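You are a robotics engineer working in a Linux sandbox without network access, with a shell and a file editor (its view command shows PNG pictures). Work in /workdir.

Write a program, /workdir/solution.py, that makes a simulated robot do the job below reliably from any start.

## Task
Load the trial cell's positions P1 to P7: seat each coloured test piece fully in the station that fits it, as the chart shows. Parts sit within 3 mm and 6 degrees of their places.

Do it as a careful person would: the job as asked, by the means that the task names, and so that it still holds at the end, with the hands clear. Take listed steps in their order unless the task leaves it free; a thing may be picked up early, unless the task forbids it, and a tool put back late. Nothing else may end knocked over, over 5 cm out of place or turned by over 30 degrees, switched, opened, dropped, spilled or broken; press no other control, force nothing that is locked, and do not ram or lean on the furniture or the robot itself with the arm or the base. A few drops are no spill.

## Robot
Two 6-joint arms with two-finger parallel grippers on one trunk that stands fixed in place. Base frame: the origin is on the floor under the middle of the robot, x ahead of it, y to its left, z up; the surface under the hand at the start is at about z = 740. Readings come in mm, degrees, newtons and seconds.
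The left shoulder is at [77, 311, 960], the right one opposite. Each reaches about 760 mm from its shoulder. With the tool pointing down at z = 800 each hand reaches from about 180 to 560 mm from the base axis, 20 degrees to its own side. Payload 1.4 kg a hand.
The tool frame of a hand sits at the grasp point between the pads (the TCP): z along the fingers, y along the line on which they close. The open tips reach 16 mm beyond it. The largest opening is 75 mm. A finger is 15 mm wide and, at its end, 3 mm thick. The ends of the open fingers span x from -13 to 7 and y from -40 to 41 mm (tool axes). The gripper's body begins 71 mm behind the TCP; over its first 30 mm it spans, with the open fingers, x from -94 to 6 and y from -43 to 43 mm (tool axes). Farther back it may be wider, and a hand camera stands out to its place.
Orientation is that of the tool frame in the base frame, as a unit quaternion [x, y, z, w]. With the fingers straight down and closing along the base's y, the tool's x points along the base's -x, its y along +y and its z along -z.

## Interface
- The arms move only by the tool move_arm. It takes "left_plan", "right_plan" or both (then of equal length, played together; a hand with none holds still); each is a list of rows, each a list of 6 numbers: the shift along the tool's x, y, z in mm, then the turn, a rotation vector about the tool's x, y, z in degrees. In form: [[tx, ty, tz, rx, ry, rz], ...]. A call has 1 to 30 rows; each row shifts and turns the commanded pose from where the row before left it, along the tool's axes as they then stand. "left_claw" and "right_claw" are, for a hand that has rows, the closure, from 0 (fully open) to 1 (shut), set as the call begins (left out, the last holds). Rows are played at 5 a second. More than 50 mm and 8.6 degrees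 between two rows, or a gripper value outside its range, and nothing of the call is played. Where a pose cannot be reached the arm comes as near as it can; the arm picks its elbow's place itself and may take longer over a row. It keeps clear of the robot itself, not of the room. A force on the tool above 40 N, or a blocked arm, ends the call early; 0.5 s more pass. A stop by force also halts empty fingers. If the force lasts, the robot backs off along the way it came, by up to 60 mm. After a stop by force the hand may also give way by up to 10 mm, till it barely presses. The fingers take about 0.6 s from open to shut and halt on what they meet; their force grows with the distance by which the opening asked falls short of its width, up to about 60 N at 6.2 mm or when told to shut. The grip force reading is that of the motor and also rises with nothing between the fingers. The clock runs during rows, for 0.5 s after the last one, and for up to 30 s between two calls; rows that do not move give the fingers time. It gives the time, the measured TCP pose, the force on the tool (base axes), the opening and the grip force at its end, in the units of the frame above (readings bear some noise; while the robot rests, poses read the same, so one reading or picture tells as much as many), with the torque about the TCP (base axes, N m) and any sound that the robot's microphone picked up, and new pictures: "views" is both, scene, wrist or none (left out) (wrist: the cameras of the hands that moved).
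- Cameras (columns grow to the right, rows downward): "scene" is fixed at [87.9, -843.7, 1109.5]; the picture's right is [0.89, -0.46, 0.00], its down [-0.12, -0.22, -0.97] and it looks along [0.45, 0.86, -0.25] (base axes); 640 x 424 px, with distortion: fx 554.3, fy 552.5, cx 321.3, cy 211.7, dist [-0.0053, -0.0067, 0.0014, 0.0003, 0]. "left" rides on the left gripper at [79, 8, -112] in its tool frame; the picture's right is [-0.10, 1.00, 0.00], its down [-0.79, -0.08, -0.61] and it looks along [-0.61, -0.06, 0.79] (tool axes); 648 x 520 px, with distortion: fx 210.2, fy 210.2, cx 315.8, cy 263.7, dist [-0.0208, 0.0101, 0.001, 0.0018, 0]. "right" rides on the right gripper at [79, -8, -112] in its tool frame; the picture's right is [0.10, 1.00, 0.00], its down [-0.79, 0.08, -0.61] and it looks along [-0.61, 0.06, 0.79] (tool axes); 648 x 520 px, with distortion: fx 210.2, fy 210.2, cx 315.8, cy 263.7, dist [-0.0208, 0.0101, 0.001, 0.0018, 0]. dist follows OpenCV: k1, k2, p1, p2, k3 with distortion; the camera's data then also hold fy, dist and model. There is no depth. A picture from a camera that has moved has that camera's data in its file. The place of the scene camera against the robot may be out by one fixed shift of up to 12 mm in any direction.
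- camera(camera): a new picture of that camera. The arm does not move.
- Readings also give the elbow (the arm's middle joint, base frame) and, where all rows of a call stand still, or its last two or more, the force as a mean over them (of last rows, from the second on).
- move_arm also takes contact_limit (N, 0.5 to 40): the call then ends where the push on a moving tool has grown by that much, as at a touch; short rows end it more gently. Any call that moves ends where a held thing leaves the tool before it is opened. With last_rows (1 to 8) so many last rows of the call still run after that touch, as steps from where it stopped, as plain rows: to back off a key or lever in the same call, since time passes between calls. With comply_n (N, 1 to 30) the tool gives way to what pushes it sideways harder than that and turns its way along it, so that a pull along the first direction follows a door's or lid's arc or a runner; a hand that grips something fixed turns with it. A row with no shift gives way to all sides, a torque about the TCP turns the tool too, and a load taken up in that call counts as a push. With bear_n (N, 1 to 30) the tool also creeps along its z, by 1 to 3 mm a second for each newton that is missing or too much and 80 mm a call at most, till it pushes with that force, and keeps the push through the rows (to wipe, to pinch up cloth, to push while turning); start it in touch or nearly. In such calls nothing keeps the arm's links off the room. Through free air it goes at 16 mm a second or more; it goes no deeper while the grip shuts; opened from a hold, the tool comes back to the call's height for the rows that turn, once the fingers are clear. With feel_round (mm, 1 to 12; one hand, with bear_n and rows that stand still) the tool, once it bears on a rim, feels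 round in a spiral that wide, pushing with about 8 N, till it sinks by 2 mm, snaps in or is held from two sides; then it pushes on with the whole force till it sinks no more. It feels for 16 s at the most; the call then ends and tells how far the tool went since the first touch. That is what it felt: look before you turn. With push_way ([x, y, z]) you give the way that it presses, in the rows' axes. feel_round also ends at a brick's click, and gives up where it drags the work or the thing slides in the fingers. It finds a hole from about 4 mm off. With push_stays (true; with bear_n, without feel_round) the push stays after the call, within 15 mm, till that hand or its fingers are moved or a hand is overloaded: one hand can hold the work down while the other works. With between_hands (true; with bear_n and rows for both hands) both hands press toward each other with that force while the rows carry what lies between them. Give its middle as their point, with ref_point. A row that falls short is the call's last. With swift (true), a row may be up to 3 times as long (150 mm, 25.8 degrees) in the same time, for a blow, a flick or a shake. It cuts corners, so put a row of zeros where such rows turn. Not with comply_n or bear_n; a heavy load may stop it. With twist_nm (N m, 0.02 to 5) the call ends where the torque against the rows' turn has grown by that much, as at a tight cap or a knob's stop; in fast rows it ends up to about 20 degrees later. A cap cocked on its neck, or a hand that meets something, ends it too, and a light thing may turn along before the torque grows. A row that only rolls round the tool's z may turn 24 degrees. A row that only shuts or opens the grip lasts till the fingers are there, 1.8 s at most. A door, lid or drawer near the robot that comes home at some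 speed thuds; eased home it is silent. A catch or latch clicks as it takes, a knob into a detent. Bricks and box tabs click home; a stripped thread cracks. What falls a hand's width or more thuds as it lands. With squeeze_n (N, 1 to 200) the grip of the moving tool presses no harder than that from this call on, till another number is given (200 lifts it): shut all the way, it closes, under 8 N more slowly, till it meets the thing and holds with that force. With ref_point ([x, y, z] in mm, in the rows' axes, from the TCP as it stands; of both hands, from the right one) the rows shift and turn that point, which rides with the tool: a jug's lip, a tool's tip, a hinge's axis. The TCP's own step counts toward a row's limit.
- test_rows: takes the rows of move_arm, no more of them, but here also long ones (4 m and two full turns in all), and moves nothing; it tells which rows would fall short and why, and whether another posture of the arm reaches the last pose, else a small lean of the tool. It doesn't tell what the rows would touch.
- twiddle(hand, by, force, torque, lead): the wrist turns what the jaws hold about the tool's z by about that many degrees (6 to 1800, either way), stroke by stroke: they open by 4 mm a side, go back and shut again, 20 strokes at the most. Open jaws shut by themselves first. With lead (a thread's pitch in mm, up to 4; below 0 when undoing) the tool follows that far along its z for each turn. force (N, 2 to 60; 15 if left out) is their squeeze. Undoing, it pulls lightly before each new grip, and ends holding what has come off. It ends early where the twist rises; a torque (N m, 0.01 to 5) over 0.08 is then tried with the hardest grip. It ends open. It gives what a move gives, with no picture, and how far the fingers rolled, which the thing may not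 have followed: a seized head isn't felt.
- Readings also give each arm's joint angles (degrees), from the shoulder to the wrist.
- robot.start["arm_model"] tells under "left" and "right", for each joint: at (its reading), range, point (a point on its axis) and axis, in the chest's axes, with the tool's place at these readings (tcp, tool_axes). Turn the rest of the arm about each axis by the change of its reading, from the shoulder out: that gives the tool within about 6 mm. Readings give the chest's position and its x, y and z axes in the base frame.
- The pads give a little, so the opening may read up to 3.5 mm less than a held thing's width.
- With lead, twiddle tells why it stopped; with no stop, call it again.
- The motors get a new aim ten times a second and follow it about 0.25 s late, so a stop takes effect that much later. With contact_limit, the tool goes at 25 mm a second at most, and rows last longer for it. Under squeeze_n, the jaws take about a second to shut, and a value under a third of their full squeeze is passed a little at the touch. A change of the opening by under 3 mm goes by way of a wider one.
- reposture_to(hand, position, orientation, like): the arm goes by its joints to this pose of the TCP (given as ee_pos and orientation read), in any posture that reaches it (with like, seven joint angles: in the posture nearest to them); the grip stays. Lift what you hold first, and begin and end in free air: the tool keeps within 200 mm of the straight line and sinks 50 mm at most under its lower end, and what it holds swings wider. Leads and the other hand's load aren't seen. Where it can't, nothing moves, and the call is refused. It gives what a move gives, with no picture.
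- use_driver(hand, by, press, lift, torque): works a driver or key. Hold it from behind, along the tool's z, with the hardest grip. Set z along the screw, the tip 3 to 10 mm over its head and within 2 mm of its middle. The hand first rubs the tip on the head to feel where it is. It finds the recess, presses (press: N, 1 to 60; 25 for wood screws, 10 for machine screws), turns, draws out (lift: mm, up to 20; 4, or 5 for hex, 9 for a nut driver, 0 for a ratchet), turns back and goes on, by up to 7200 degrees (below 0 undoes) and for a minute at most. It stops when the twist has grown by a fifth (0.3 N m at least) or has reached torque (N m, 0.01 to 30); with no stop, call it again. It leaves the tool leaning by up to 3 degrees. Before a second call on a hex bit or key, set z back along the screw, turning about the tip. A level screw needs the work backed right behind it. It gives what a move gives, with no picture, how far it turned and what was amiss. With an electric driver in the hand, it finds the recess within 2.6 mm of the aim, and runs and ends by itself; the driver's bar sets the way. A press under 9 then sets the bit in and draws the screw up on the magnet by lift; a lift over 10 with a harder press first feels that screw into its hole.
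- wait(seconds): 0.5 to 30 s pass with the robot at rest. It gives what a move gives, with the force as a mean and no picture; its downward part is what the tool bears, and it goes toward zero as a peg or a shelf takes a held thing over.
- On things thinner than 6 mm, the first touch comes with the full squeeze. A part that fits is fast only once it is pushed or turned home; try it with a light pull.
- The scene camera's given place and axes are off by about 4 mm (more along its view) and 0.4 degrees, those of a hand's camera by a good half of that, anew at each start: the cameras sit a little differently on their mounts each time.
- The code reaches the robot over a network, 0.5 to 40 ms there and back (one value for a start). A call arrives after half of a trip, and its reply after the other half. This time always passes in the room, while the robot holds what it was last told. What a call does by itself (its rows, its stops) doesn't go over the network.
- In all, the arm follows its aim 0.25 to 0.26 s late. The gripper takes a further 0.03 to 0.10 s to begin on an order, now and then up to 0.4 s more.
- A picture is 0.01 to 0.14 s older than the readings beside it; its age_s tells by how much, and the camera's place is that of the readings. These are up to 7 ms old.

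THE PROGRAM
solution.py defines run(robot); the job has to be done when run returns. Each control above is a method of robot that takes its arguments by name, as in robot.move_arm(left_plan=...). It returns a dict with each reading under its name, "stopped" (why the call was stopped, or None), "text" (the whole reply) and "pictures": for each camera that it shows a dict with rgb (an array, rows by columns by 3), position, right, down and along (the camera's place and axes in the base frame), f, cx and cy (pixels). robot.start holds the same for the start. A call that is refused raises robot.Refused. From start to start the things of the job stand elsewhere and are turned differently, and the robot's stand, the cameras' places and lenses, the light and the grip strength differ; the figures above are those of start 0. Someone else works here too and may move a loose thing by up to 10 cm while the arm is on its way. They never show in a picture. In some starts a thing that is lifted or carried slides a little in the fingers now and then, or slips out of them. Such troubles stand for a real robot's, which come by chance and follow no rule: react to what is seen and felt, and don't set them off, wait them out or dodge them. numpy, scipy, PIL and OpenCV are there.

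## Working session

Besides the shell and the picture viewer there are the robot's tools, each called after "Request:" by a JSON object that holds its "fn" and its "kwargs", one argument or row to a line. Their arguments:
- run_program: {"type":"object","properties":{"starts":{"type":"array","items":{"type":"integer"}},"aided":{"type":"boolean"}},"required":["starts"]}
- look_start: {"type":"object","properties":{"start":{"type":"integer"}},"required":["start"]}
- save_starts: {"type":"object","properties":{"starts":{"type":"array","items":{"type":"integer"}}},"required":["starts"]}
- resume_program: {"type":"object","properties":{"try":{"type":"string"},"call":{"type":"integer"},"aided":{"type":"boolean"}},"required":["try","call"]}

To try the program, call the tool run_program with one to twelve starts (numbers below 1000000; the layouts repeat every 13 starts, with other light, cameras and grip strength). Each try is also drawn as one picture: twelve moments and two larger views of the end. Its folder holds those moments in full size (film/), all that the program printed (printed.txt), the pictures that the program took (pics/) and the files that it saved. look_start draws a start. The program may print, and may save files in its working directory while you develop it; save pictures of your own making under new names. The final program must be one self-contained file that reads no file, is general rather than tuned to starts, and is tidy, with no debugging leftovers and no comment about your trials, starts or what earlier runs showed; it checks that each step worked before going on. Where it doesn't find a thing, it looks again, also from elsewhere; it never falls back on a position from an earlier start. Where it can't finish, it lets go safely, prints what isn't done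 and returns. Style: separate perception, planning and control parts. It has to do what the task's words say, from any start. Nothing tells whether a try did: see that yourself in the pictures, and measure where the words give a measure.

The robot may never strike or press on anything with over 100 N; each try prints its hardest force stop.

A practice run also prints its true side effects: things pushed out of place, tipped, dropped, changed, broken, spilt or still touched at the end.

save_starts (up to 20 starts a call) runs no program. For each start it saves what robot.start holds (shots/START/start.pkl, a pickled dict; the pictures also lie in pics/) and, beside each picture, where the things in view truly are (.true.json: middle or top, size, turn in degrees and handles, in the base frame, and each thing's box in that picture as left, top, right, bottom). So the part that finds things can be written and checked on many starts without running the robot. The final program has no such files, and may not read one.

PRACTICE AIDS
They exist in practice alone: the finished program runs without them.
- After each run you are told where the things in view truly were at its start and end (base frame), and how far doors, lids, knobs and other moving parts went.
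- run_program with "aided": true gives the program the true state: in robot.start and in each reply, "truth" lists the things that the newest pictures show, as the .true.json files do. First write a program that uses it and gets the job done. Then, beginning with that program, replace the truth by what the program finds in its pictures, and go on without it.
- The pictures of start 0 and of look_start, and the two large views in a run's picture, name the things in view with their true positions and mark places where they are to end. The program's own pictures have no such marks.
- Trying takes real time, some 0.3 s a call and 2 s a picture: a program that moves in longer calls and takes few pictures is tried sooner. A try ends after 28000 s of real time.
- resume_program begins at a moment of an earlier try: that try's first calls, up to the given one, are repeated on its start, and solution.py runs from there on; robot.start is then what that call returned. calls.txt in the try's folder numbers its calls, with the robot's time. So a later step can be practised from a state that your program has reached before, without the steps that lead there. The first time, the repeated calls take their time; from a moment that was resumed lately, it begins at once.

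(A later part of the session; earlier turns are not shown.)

```bash
cd /workdir && wc -l src/*.py && ls runs | tail -20
```

```text
   211 src/10_geometry.py
   336 src/20_models.py
   451 src/30_vision.py
   158 src/35_observer.py
   319 src/40_planning.py
   152 src/50_control.py
   246 src/55_hand.py
   193 src/60_job.py
  2066 total
008_start5
008_start7
009_start3
009_start5
010_start4
010_start5
011_start5
012_start5
013_start12
013_start5
013_start7
013_start9
014_start5
014_start7
015_start0
015_start1
015_start2
015_start3
015_start4
015_start6
```

```bash
cd /workdir && cat src/00*.py src/10_geometry.py src/20_models.py
```

```text
"""Load the trial cell: seat the seven test pieces in their stations P1 to P7.

Lengths are in mm and angles in degrees; poses are 4 x 4 matrices. The work is planned in the cell
frame: its origin is on the plate between P3 and P5, x points to the rail, y to P1, z up.
The file has six parts: geometry, models, perception, planning, control and the job itself.
"""
from dataclasses import dataclass, field
from functools import cached_property, partial

import cv2
import numpy as np
from numpy.linalg import inv, norm
from scipy.spatial import ConvexHull
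from scipy.spatial.transform import Rotation

# ======================================================================================== geometry

X, Y, Z = range(3)
EYE = np.eye(4)
UP = np.array([0., 0., 1.])


def unit(vectors):
    return vectors / np.maximum(norm(vectors, axis=-1, keepdims=True), 1e-9)


def dot(a, b):
    return (a * b).sum(-1)


def ramp(value, zero, one):
    """Rises from 0 to 1 as the value goes from `zero` to `one`."""
    return np.clip((value - zero) / (one - zero), 0, 1)


def shift(x=0., y=0., z=0.):
    offset = np.stack(np.broadcast_arrays(x, y, z), -1)
    pose = np.tile(EYE, offset.shape[:-1] + (1, 1))
    pose[..., :3, 3] = offset
    return pose


def spin(axis, degrees):
    angle = np.radians(degrees)
    i, j = (axis + 1) % 3, (axis + 2) % 3
    pose = np.tile(EYE, np.shape(angle) + (1, 1))
    pose[..., i, i] = pose[..., j, j] = np.cos(angle)
    pose[..., j, i], pose[..., i, j] = np.sin(angle), -np.sin(angle)
    return pose


def pose_of(vector):
    """Pose from six numbers: a shift and a rotation vector."""
    vector = np.asarray(vector, float)
    pose = shift(vector[..., 0], vector[..., 1], vector[..., 2])
    turns = Rotation.from_rotvec(vector[..., 3:].reshape(-1, 3), degrees=True)
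    pose[..., :3, :3] = turns.as_matrix().reshape(vector.shape[:-1] + (3, 3))
    return pose


def vector_of(pose):
    turns = Rotation.from_matrix(pose[..., :3, :3].reshape(-1, 3, 3)).as_rotvec(degrees=True)
    return np.concatenate([pose[..., :3, 3], turns.reshape(pose.shape[:-2] + (3,))], -1)


def carry(pose, points):
    return points @ np.swapaxes(pose[..., :3, :3], -1, -2) + pose[..., None, :3, 3]


def moved(pose, offset):
    """The pose shifted by an offset that is given in the outer frame."""
    return shift(*np.moveaxis(np.asarray(offset, float), -1, 0)) @ pose


def line_between(start, end, step=8.):
    """Poses along a straight line."""
    change = vector_of(inv(start) @ end)
    count = int(max(norm(change[:3]) / step, norm(change[3:]) / 2)) + 1
    return start @ pose_of(np.arange(count + 1)[:, None] / count * change)


def way_across(way, axis):
    """The direction nearest to a way that is square to an axis."""
    return unit(way - dot(way, axis)[..., None] * axis)


def spread(*deviations):
    return np.diag(np.square(np.array(deviations, float)))


def with_slopes(function, values, step=.01):
    """A function's result at the values, and its slopes against each of them."""
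    count = values.shape[-1]
    results = function(values[..., None, :] + step * np.eye(count + 1, count, -1))
    return results[..., 0, :], np.swapaxes(results[..., 1:, :] - results[..., :1, :], -1, -2) / step


def least_squares(slopes, wanted, noise, freedom):
    """The change for which slopes @ change comes nearest to what is wanted, each in its own measure."""
    gain = spread(*freedom) @ slopes.T
    return gain @ np.linalg.solve(slopes @ gain + spread(*noise), wanted)


SIDES = {"left": 1, "right": -1}
JOINT_RANGE = np.array([[-148, -88, 22, -88, 2, -118], [173, 118, 175, 88, 178, 118]], float)
PARKED = np.array([-33., 6., 93., 81., 90., -32.])
SHOULDER, SHOULDER_OUT = np.array([60., 300., 960.]), 20.
UPPER_ARM, FOREARM, FOREARM_RISE, WRIST_LINK = 264., 245., 60., 74.
WRIST_TO_TOOL = shift(166.3, 0, -44) @ spin(Y, 90)


def other_hand(hand):
    return "left" if hand == "right" else "right"


def shoulder_of(hand):
    return SHOULDER * [1, SIDES[hand], 1]


def arm_frames(hand, joints):
    """Base-frame poses of the elbow, the two wrist joints and the tool."""
    side, q = SIDES[hand], np.moveaxis(np.asarray(joints, float), -1, 0)
    upper = shift(*shoulder_of(hand)) @ spin(Z, -side * q[0]) @ shift(SHOULDER_OUT) @ spin(Y, q[1])
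    elbow = upper @ shift(z=UPPER_ARM) @ spin(Y, q[2] - 90)
    bend = elbow @ shift(FOREARM, 0, FOREARM_RISE) @ spin(Y, q[3])
    wrist = bend @ shift(WRIST_LINK) @ spin(Z, side * (q[4] - 90))
    return elbow, bend, wrist, wrist @ spin(X, -side * q[5]) @ WRIST_TO_TOOL


def tool_at(hand, joints):
    return arm_frames(hand, joints)[-1]


def joints_for(hand, tool):
    """Joint angles for base-frame tool poses; NaN where the arm is too short."""
    side = SIDES[hand]
    wrist = tool @ inv(WRIST_TO_TOOL)
    x, y, z = np.moveaxis(wrist[..., :3, 3] - shoulder_of(hand), -1, 0)
    heading = np.degrees(np.arctan2(y, x))
    local = spin(Z, -heading) @ wrist
    pitch = np.arctan2(-local[..., 2, 0], local[..., 0, 0])
    yaw = np.arcsin(np.clip(local[..., 1, 0], -1, 1))
    roll = np.arctan2(-local[..., 1, 2], local[..., 1, 1])
    out = np.hypot(x, y) - SHOULDER_OUT - WRIST_LINK * np.cos(pitch)
    up = z + WRIST_LINK * np.sin(pitch)
    lower = np.hypot(FOREARM, FOREARM_RISE)
    cosine = (out ** 2 + up ** 2 - UPPER_ARM ** 2 - lower ** 2) / (2 * UPPER_ARM * lower)
    fold = np.arccos(np.where(np.abs(cosine) <= 1, cosine, np.nan))
    lean = np.arctan2(out, up) - np.arctan2(lower * np.sin(fold), UPPER_ARM + lower * cosine)
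    elbow = fold + np.arctan2(FOREARM_RISE, FOREARM)
    rest = [lean, elbow, pitch - lean - elbow + np.pi / 2, np.pi / 2 + side * yaw, -side * roll]
    return np.stack([-side * heading, *np.degrees(rest)], -1)


def joint_room(joints):
    """Distance of the tightest joint from the end of its range; below 0 if out of reach."""
    room = np.minimum(joints - JOINT_RANGE[0], JOINT_RANGE[1] - joints).min(-1)
    return np.nan_to_num(room, nan=-1.)


class Solid:
    """A convex body, given by points that span it."""

    def __init__(self, corners, planes=None):
        if planes is None:
            planes = np.unique(ConvexHull(corners).equations.round(4), axis=0)
        self.corners, self.planes = corners, planes
        self.low, self.high = corners.min(0), corners.max(0)
        self.middle = (self.low + self.high) / 2
        self.radius = norm(corners - self.middle, axis=1).max()

    def placed(self, pose):
        return Solid(carry(pose, self.corners), self.planes @ inv(pose))

    def distance(self, points):
        """A lower bound of the distance from the body; below 0 inside it."""
        return (points @ self.planes[:, :3].T + self.planes[:, 3]).max(-1)

    def hides(self, eye, points):
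        """Whether the body stands between each point and the eye."""
        length = norm(eye - points, axis=1)
        way, toward = (eye - points) / length[:, None], self.middle - points
        nearest = np.clip(dot(toward, way), 0, length)[:, None] * way
        hidden = norm(toward - nearest, axis=1) < self.radius
        if hidden.any():
            slope = way[hidden] @ self.planes[:, :3].T
            slope[np.abs(slope) < 1e-9] = 1e-9
            meet = -(points[hidden] @ self.planes[:, :3].T + self.planes[:, 3]) / slope
            enter = np.where(slope < 0, meet, 0).max(1)
            leave = np.minimum(np.where(slope > 0, meet, np.inf).min(1), length[hidden])
            hidden[hidden] = leave > np.maximum(enter, 1.5)
        return hidden


def circle(radius, corners=32, phase=0.):
    angles = np.radians(phase) + 2 * np.pi * np.arange(corners) / corners
    return radius * np.c_[np.cos(angles), np.sin(angles)]


def rectangle(length, width, cut=0.):
    a, b = length / 2, width / 2
    half = [[a, cut - b], [a, b - cut], [a - cut, b], [cut - a, b]] if cut else [[a, -b], [a, b]]
    return np.vstack([half, -np.array(half)])


def at_height(outline, z):
    return np.c_[outline, np.full(len(outline), float(z))]


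def block(xs, ys, zs):
    return Solid(np.array([[x, y, z] for x in xs for y in ys for z in zs], float))


# ========================================================================================== models

CREASE, CONTOUR, BRIGHT_INSIDE, BRIGHT_LINE = range(4)


class Shape:
    """The solids of an object and the edges by which a camera can find it."""

    def __init__(self, rounding=0., spacing=3.):
        self.rounding, self.spacing = rounding, spacing
        self.solids, self.segments = [], []

    def lines(self, starts, ends, face=UP, other_face=UP, kind=CREASE):
        """Edges between two faces with the given outward normals."""
        count = len(starts)
        faces = [np.broadcast_to(normal, (count, 3)) for normal in (face, other_face)]
        self.segments.append(np.column_stack([starts, ends, *faces, np.broadcast_to(kind, count)]))
        return self

    def marking(self, outline, z, pose=EYE, kind=CREASE):
        """A closed line on a flat face: a label or the rim of a hole."""
        points = carry(pose, at_height(outline, z))
        return self.lines(points, np.roll(points, -1, 0), pose[:3, Z], pose[:3, Z], kind)

    def prism(self, outline, bottom, top, pose=EYE, rims=(CREASE, CREASE), sides=True):
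        low, high = (carry(pose, at_height(outline, z)) for z in (bottom, top))
        self.solids.append(Solid(np.vstack([low, high])))
        faces = unit(np.cross(np.roll(low, -1, 0) - low, high - low))
        for points, cap, kind in zip((low, high), (-pose[:3, Z], pose[:3, Z]), rims):
            if kind is not None:
                self.lines(points, np.roll(points, -1, 0), faces, cap, kind)
        if sides:
            before = np.roll(faces, 1, 0)
            self.lines(low, high, faces, before, np.where(dot(faces, before) > .75, CONTOUR, CREASE))
        return self

    @cached_property
    def corners(self):
        return np.vstack([solid.corners for solid in self.solids])

    @cached_property
    def samples(self):
        """Points along all edges, with their directions, their two faces and their kinds."""
        segments = np.vstack(self.segments)
        lengths = norm(segments[:, 3:6] - segments[:, :3], axis=1)
        counts = np.maximum(1, np.round(lengths / self.spacing)).astype(int)
        part = np.concatenate([(np.arange(count) + .5) / count for count in counts])
        rows = np.repeat(segments, counts, 0)
        along = rows[:, 3:6] - rows[:, :3]
        return rows[:, :3] + part[:, None] * along, unit(along), rows[:, 6:9], rows[:, 9:12], rows[:, 12]

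    def edges_seen_from(self, eye):
        """Visible edge points, their directions and kinds, and whether they bound the object."""
        points, _, face, other, kinds = self.samples
        sight = unit(eye - points)
        a, b = dot(sight, face), dot(sight, other)
        seen = np.flatnonzero(np.where(kinds == CONTOUR, a * b < 0, np.maximum(a, b) > .08))
        lifted = points[seen] + .3 * unit(face + other)[seen]
        for solid in self.solids:
            free = ~solid.hides(eye, lifted)
            seen, lifted = seen[free], lifted[free]
        points, along, face, other, kinds = (part[seen] for part in self.samples)
        outer = (a * b < 0)[seen]
        sideways = unit(np.cross(along, sight[seen]))
        flip = np.where(outer & (dot(sideways, face + other) < 0), -1, 1)[:, None]
        bulge = np.where(outer[:, None], sideways * flip, unit(face + other))
        core = (face + other) / (1 + dot(face, other))[:, None]
        return points + self.rounding * (bulge - core), along * flip, kinds, outer


# ---- the cell

TABLE_LEVEL, TABLE_X, TABLE_Y = -12., (-350., 460.), (-650., 650.)
PLATE_X, PLATE_Y = (-70.6, 165.), (-224., 224.)
PLATE_ABOVE_FLOOR = 752.
BACK_ROW, PITCH = 96.2, 55.
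RAIL_FRONT, RAIL_BACK, RAIL_SIDE, RAIL_TOP = 83.1, 158.2, 214., 93.2
STATIONS = [
    shift(.2, 165, 25.2),
    shift(96.2, 110, 75) @ spin(Z, 30),
    shift(.2, 55, 22.9),
    shift(86.6, 0, 89.6) @ spin(Y, -22) @ spin(Z, 90),
    shift(.2, -55, 27.3) @ spin(Z, -70),
    shift(96.1, -103.9, 62.3) @ spin(X, -15) @ spin(Z, -90),
    shift(.2, -165, 27.6) @ spin(Z, 50),
]
PLATE_HUE, RAIL_HUE = 228, 48


def add_plate(shape):
    for k in range(7):
        y, back = (3 - k) * PITCH, k % 2
        shape.marking(rectangle(18.3, 28.3) + [50.3 if back else -52.75, y], 0, kind=BRIGHT_INSIDE)
        if k < 6:
            here, there = np.array([[[BACK_ROW * back, y, 0]], [[BACK_ROW * (1 - back), y - PITCH, 0]]])
            shape.lines(.75 * here + .25 * there, .25 * here + .75 * there, kind=BRIGHT_LINE)
        if back:
            foot = shift(BACK_ROW, y)
            shape.prism(circle(20), 0, 4.1, foot, (None, CREASE), sides=False)
            shape.prism(circle(12.9), 4.1, STATIONS[k][Z, 3] - 26, foot, (None, None))
    border = at_height([[75, PLATE_Y[1]], [PLATE_X[0], PLATE_Y[1]], [PLATE_X[0], PLATE_Y[0]],
                        [75, PLATE_Y[0]]], 0)
    shape.lines(border[:-1], border[1:])


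def add_stations(shape):
    cup, square, pin, hexagon, forks, slot, twin_pins = STATIONS
    socket, stub, bare = (CONTOUR, CREASE), (None, CREASE), (None, None)
    shape.prism(circle(25.8), -25, 0, cup, stub).marking(circle(18.8), 0, cup)
    shape.prism(rectangle(45.7, 45.7, 3), -24.6, 0, square, socket).marking(rectangle(29.3, 29.3), 0, square)
    shape.prism(circle(24.8), -6.9, 0, pin, socket)
    shape.prism(circle(9.5, 24), 0, 30.6, pin, bare).marking(circle(7.9, 12), 32.6, pin)
    shape.prism(circle(30.8), -25.7, 0, hexagon, socket).marking(circle(16.9, 6), 0, hexagon)
    for screw in circle(24, 6):
        shape.marking(circle(3, 6) + screw, .5, hexagon)
    shape.prism(rectangle(68, 38.9, 3), -27.3, -21.1, forks, stub, sides=False)
    shape.prism(rectangle(59.7, 31.5, 3), -23.1, 0, slot, socket).marking(rectangle(45.8, 18), 0, slot)
    shape.prism(rectangle(71.9, 35.7, 5), -7.3, 0, twin_pins, socket, sides=False)
    for end in (-1, 1):
        shape.prism(rectangle(9.6, 15.2) + [24 * end, 0], -21.1, 0, forks, stub, sides=False)
        for prong in (-11.2, 11.2):
            shape.prism(rectangle(9.6, 7.2) + [24 * end, prong], -21.1, 13.9, forks, (None, CONTOUR))
        shape.prism(circle(4.8, 16) + [19 * end, 0], 0, 17.1, twin_pins, bare)
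        shape.marking(circle(4.1, 8) + [19 * end, 0], 18.6, twin_pins)


def add_rail(shape):
    bar = dict(bottom=RAIL_TOP - 5.7, top=RAIL_TOP - 1, rims=(CONTOUR, CONTOUR), sides=False)
    posts = [(RAIL_BACK, 0)] + [(x, y) for x in (RAIL_FRONT, RAIL_BACK) for y in (-RAIL_SIDE, RAIL_SIDE)]
    for post in posts:
        shape.prism(rectangle(11.3, 11.3) + post, 0, RAIL_TOP, rims=(None, CONTOUR))
    shape.prism(rectangle(4.7, 2 * RAIL_SIDE) + [RAIL_BACK, 0], **bar)
    for y in (-RAIL_SIDE, RAIL_SIDE):
        shape.prism(rectangle(RAIL_BACK - RAIL_FRONT, 4.7) + [(RAIL_FRONT + RAIL_BACK) / 2, y], **bar)
    return shape


def rail_walls(bottom, top):
    sides = [block((RAIL_FRONT - 6, RAIL_BACK + 6), (y - 6, y + 6), (bottom, top))
             for y in (-RAIL_SIDE, RAIL_SIDE)]
    return sides + [block((RAIL_BACK - 6, RAIL_BACK + 6), (-RAIL_SIDE, RAIL_SIDE), (bottom, top))]


CELL = Shape()
add_plate(CELL)
add_stations(CELL)
PLATE = block(PLATE_X, PLATE_Y, (TABLE_LEVEL, 0))
CHART_ZONE = Solid(np.array([[x, y, z] for y in (-380., 380.)
                             for x, z in ((205, TABLE_LEVEL), (310, 290), (460, 290), (460, TABLE_LEVEL))]))
FIXED_OBSTACLES = [*CELL.solids, *rail_walls(0, RAIL_TOP), PLATE, CHART_ZONE]
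add_rail(CELL)
RAIL_FRAME = add_rail(Shape()).solids + rail_walls(0, 7)


# ---- the pieces

@dataclass
class Pinch:
    """A way to take a piece between the jaws."""
    heading: float          # of the line on which the jaws close
    width: float
    cost: float = 0.
    room: float = 24.       # how much wider than the piece the jaws open

    @property
    def opening(self):
        return self.width + self.room


@dataclass(eq=False)
class Piece:
    """A test piece. Its frame is at its middle, with z up as it sits in its station."""
    name: str
    hue: float | None       # None for white
    shape: Shape
    symmetries: np.ndarray  # turns that leave the piece looking the same
    rests: np.ndarray       # turns under which it lies still on a table; the first is upright
    pinches: list
    grip_heights: tuple     # heights of the grasp point over its middle, the best first
    seat: np.ndarray        # its pose when it is fully seated
    stroke: float           # the way from the mouth of the station down to the seat
    weight: float           # N
    yaws: np.ndarray = field(init=False)

    def __post_init__(self):
        upright = (self.symmetries[:, Z, Z] > .99).sum()
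        self.yaws = np.arange(0, 360 / upright, 15.)

    @property
    def axis(self):
        """The direction in which it comes out of its station."""
        return self.seat[:3, Z]

    def off_seat(self, pose):
        """Shift and turn of the piece from its seat, in the station's axes."""
        return vector_of(inv(self.seat) @ self.like(pose, self.seat))

    def in_station(self, pose):
        off = self.off_seat(pose)
        return norm(off[:2]) < 5 and -5 < off[Z] < self.stroke and norm(off[3:5]) < 12

    def like(self, pose, reference):
        """Of the poses in which the piece looks the same, the one turned least from the reference."""
        poses = pose @ self.symmetries
        return poses[np.einsum("nij,ij->n", poses[:, :3, :3], reference[:3, :3]).argmax()]


def turns_about(axis, count, flip_axis):
    turns = spin(axis, np.arange(count) * 360 / count)
    return np.vstack([turns, turns @ spin(flip_axis, 180)])


def peg(outline, height, holes=()):
    shape = Shape(rounding=1.5, spacing=2.).prism(outline, -height / 2, height / 2)
    for hole in holes:
        shape.marking(hole, height / 2).marking(hole, height / 2, spin(X, 180))
    return shape


def shaft_shape():
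    shape = Shape(rounding=1., spacing=2.).prism(circle(16.2, 8, 22.5), -17, 17, spin(Y, 90))
    for end in (-90, 90):
        shape.prism(circle(7, 16), 17, 36, spin(Y, end), (None, CREASE))
    return shape


def across_corners(diagonal, width, skews):
    """Makeshift pinches on two opposite corners, for a piece whose faces cannot be reached."""
    return [Pinch(diagonal + skew, width * np.cos(np.radians(skew)), 5 + abs(skew) / 5, 12.) for skew in skews]


STANDING_OR_LYING = spin(X, [0, 90])
ON_ANY_FACE = np.array([EYE, spin(X, 90), spin(Y, 90)])
PIECES = [
    Piece("red slug", 2, peg(circle(17), 54), turns_about(Z, 24, X), STANDING_OR_LYING,
          [Pinch(90, 34)], (17, 22), STATIONS[0] @ shift(z=27 - 18), 18, 1.9),
    Piece("blue block", 218, peg(rectangle(28, 28), 54), turns_about(Z, 4, X), STANDING_OR_LYING,
          [Pinch(90, 28), *across_corners(45, 38.5, (0, -15, 15))], (17, 22), STATIONS[1] @ shift(z=27 - 18), 18, 1.6),
    Piece("green bush", 135, peg(circle(17), 44, [circle(10.5)]), turns_about(Z, 24, X), STANDING_OR_LYING,
          [Pinch(90, 34)], (8, 15), STATIONS[2] @ shift(z=23), 31.6, .9),
    Piece("yellow plug", 45, peg(circle(15, 6), 56), turns_about(Z, 6, X), STANDING_OR_LYING,
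          [Pinch(90, 26), *across_corners(0, 29.5, (0,))], (18, 23), STATIONS[3] @ shift(z=28 - 18), 18, 1.2),
    Piece("orange shaft", 21, shaft_shape(), turns_about(X, 8, Z), EYE[None],
          [Pinch(90, 30)], (5, 9), STATIONS[4] @ shift(z=7), 21.9, 1.4),
    Piece("purple key", 273, peg(rectangle(44, 16), 48), turns_about(Z, 2, X), ON_ANY_FACE,
          [Pinch(90, 16), Pinch(0, 44, .3), *across_corners(20, 46, (0, 15)), *across_corners(-20, 46, (0, -15))],
          (15, 20), STATIONS[5] @ shift(z=24 - 16), 16, 1.2),
    Piece("white link", None, peg(rectangle(64, 24, 5), 22, [circle(6, 16) + [x, 0] for x in (-19, 19)]),
          turns_about(Z, 2, X), STANDING_OR_LYING, [Pinch(90, 24), Pinch(0, 64, 9, 11.)], (10, 13),
          STATIONS[6] @ shift(z=11), 18.6, .9),
]


# ---- the robot; its hand is given in the tool frame

FULL_OPENING = 75.
FINGER_FRONT, FINGER_TIP = 6., 16.
FINGER_LEVELS = np.array([14., 8., 0., -8., -20., -35., -50., -60.])
FINGER_THICKNESS = np.array([3.3, 4.3, 5.8, 7., 11.4, 17.9, 23.8, 23.7])
FINGER_BACK = np.array([-5.3, -11., -17.9, -23., -30.3, -40.9])
FINGER_PROFILE = np.array([(6, 16), (-5, 16), (-20, -2), (-40, -26), (-60, -42), (-92, -52), (-92, -63),
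                           (6, -63)], float)
BODY_PROFILE = np.array([(6, -60), (-94, -60), (-94, -101), (6, -101)], float)
CAMERA_PROFILE = np.array([(6, -115), (62, -113), (74, -98), (98, -118), (86, -132)], float)
HAND_BODY = [block((-94, 8), (-66, 66), (-101, -60)), block((-75, -13), (-31, 31), (-200, -101))]


def finger_thickness(z):
    return np.interp(-z, -FINGER_LEVELS, FINGER_THICKNESS)


def finger_shape(opening):
    """The outline of the two fingers as the hand's own camera sees it."""
    shape, facing = Shape(spacing=2.), unit(np.array([1., 0., -.5]))
    front = np.full(len(FINGER_LEVELS), FINGER_FRONT)
    for side in (-1, 1):
        ridge = np.c_[front, side * (opening / 2 + FINGER_THICKNESS), FINGER_LEVELS]
        back = np.c_[FINGER_BACK, np.full(6, side * opening / 2), FINGER_LEVELS[:6]]
        tip = np.array([[FINGER_FRONT, side * (opening / 2 + y), FINGER_TIP] for y in (.5, 2)])
        for line in (ridge, back, tip):
            shape.lines(line[:-1], line[1:], facing, facing)
    return shape


def hand_solids(opening):
    """What hides things from the hand's camera, drawn a little too large."""
    profile = FINGER_PROFILE[[0, 1, 2, 3, 6, 7]] + [1, 1.5]
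    fingers = [Solid(np.array([[x, side * (opening / 2 + y), z] for x, z in profile
                               for y in (1, finger_thickness(z) + 1.5)])) for side in (-1, 1)]
    return fingers + HAND_BODY


def sight_line(hand):
    """Points on the way from the hand's camera to what it holds."""
    return np.linspace([79., 8 * SIDES[hand], -112.], [0., 0., 12.], 12)[1:-3]


def points_round(profile, spacing):
    edges = zip(profile, np.roll(profile, -1, 0))
    return np.vstack([np.linspace(a, b, int(norm(b - a) / spacing) + 1, endpoint=False) for a, b in edges])


FINGER_RIM, BODY_RIM, CAMERA_RIM = (points_round(profile, spacing) for profile, spacing in
                                    ((FINGER_PROFILE, 8), (BODY_PROFILE, 15), (CAMERA_PROFILE, 12)))


def hand_points(hand, opening):
    """Points on the skin of the gripper and its camera."""
    depth = finger_thickness(FINGER_RIM[:, 1])
    layers = [(FINGER_RIM, side * (opening / 2 + y)) for side in (-1, 1) for y in (0, depth)]
    layers += [(BODY_RIM, y) for y in np.linspace(-43, 43, 6)]
    layers += [(CAMERA_RIM, 8 * SIDES[hand] + y) for y in (-14, 0, 14)]
    return np.vstack([np.insert(rim, 1, y, axis=1) for rim, y in layers])


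def around(points, size):
    """The solid that wraps cubes of this half size at the points."""
    return Solid((np.asarray(points)[:, None] + block(*[(-size, size)] * 3).corners).reshape(-1, 3))


STAND = [block((-85, 160), (-432, 432), (808, 868)), block((-40, 40), (-40, 40), (868, 1600)),
         *(block((10, 110), (y - 50, y + 50), (868, 1020)) for y in (-300, 300))]


def arm_solids(hand, joints):
    """Rough base-frame bodies of an arm: upper arm, forearm, wrist, gripper and camera."""
    elbow, bend, wrist, tool = arm_frames(hand, joints)
    knuckle = carry(elbow, np.array([[0., 0., 0.], [0., 0., FOREARM_RISE]]))
    motors = carry(wrist, np.array([[0., 0., 0.], [0., 0., 65.], [70., 0., 0.]]))
    gripper = [[x, y, z] for y in (-50, 50) for x, z in FINGER_PROFILE[[0, 1, 5]]]
    gripper = np.vstack([gripper, HAND_BODY[0].corners])
    camera = np.vstack([np.insert(CAMERA_PROFILE, 1, y, axis=1) for y in (-22, 22)])
    return [around([shoulder_of(hand), elbow[:3, 3]], 38), around([*knuckle, bend[:3, 3]], 38),
            around([bend[:3, 3], *motors], 34), Solid(carry(tool, gripper)), Solid(carry(tool, camera))]cat: 'src/00*.py': No such file or directory
```

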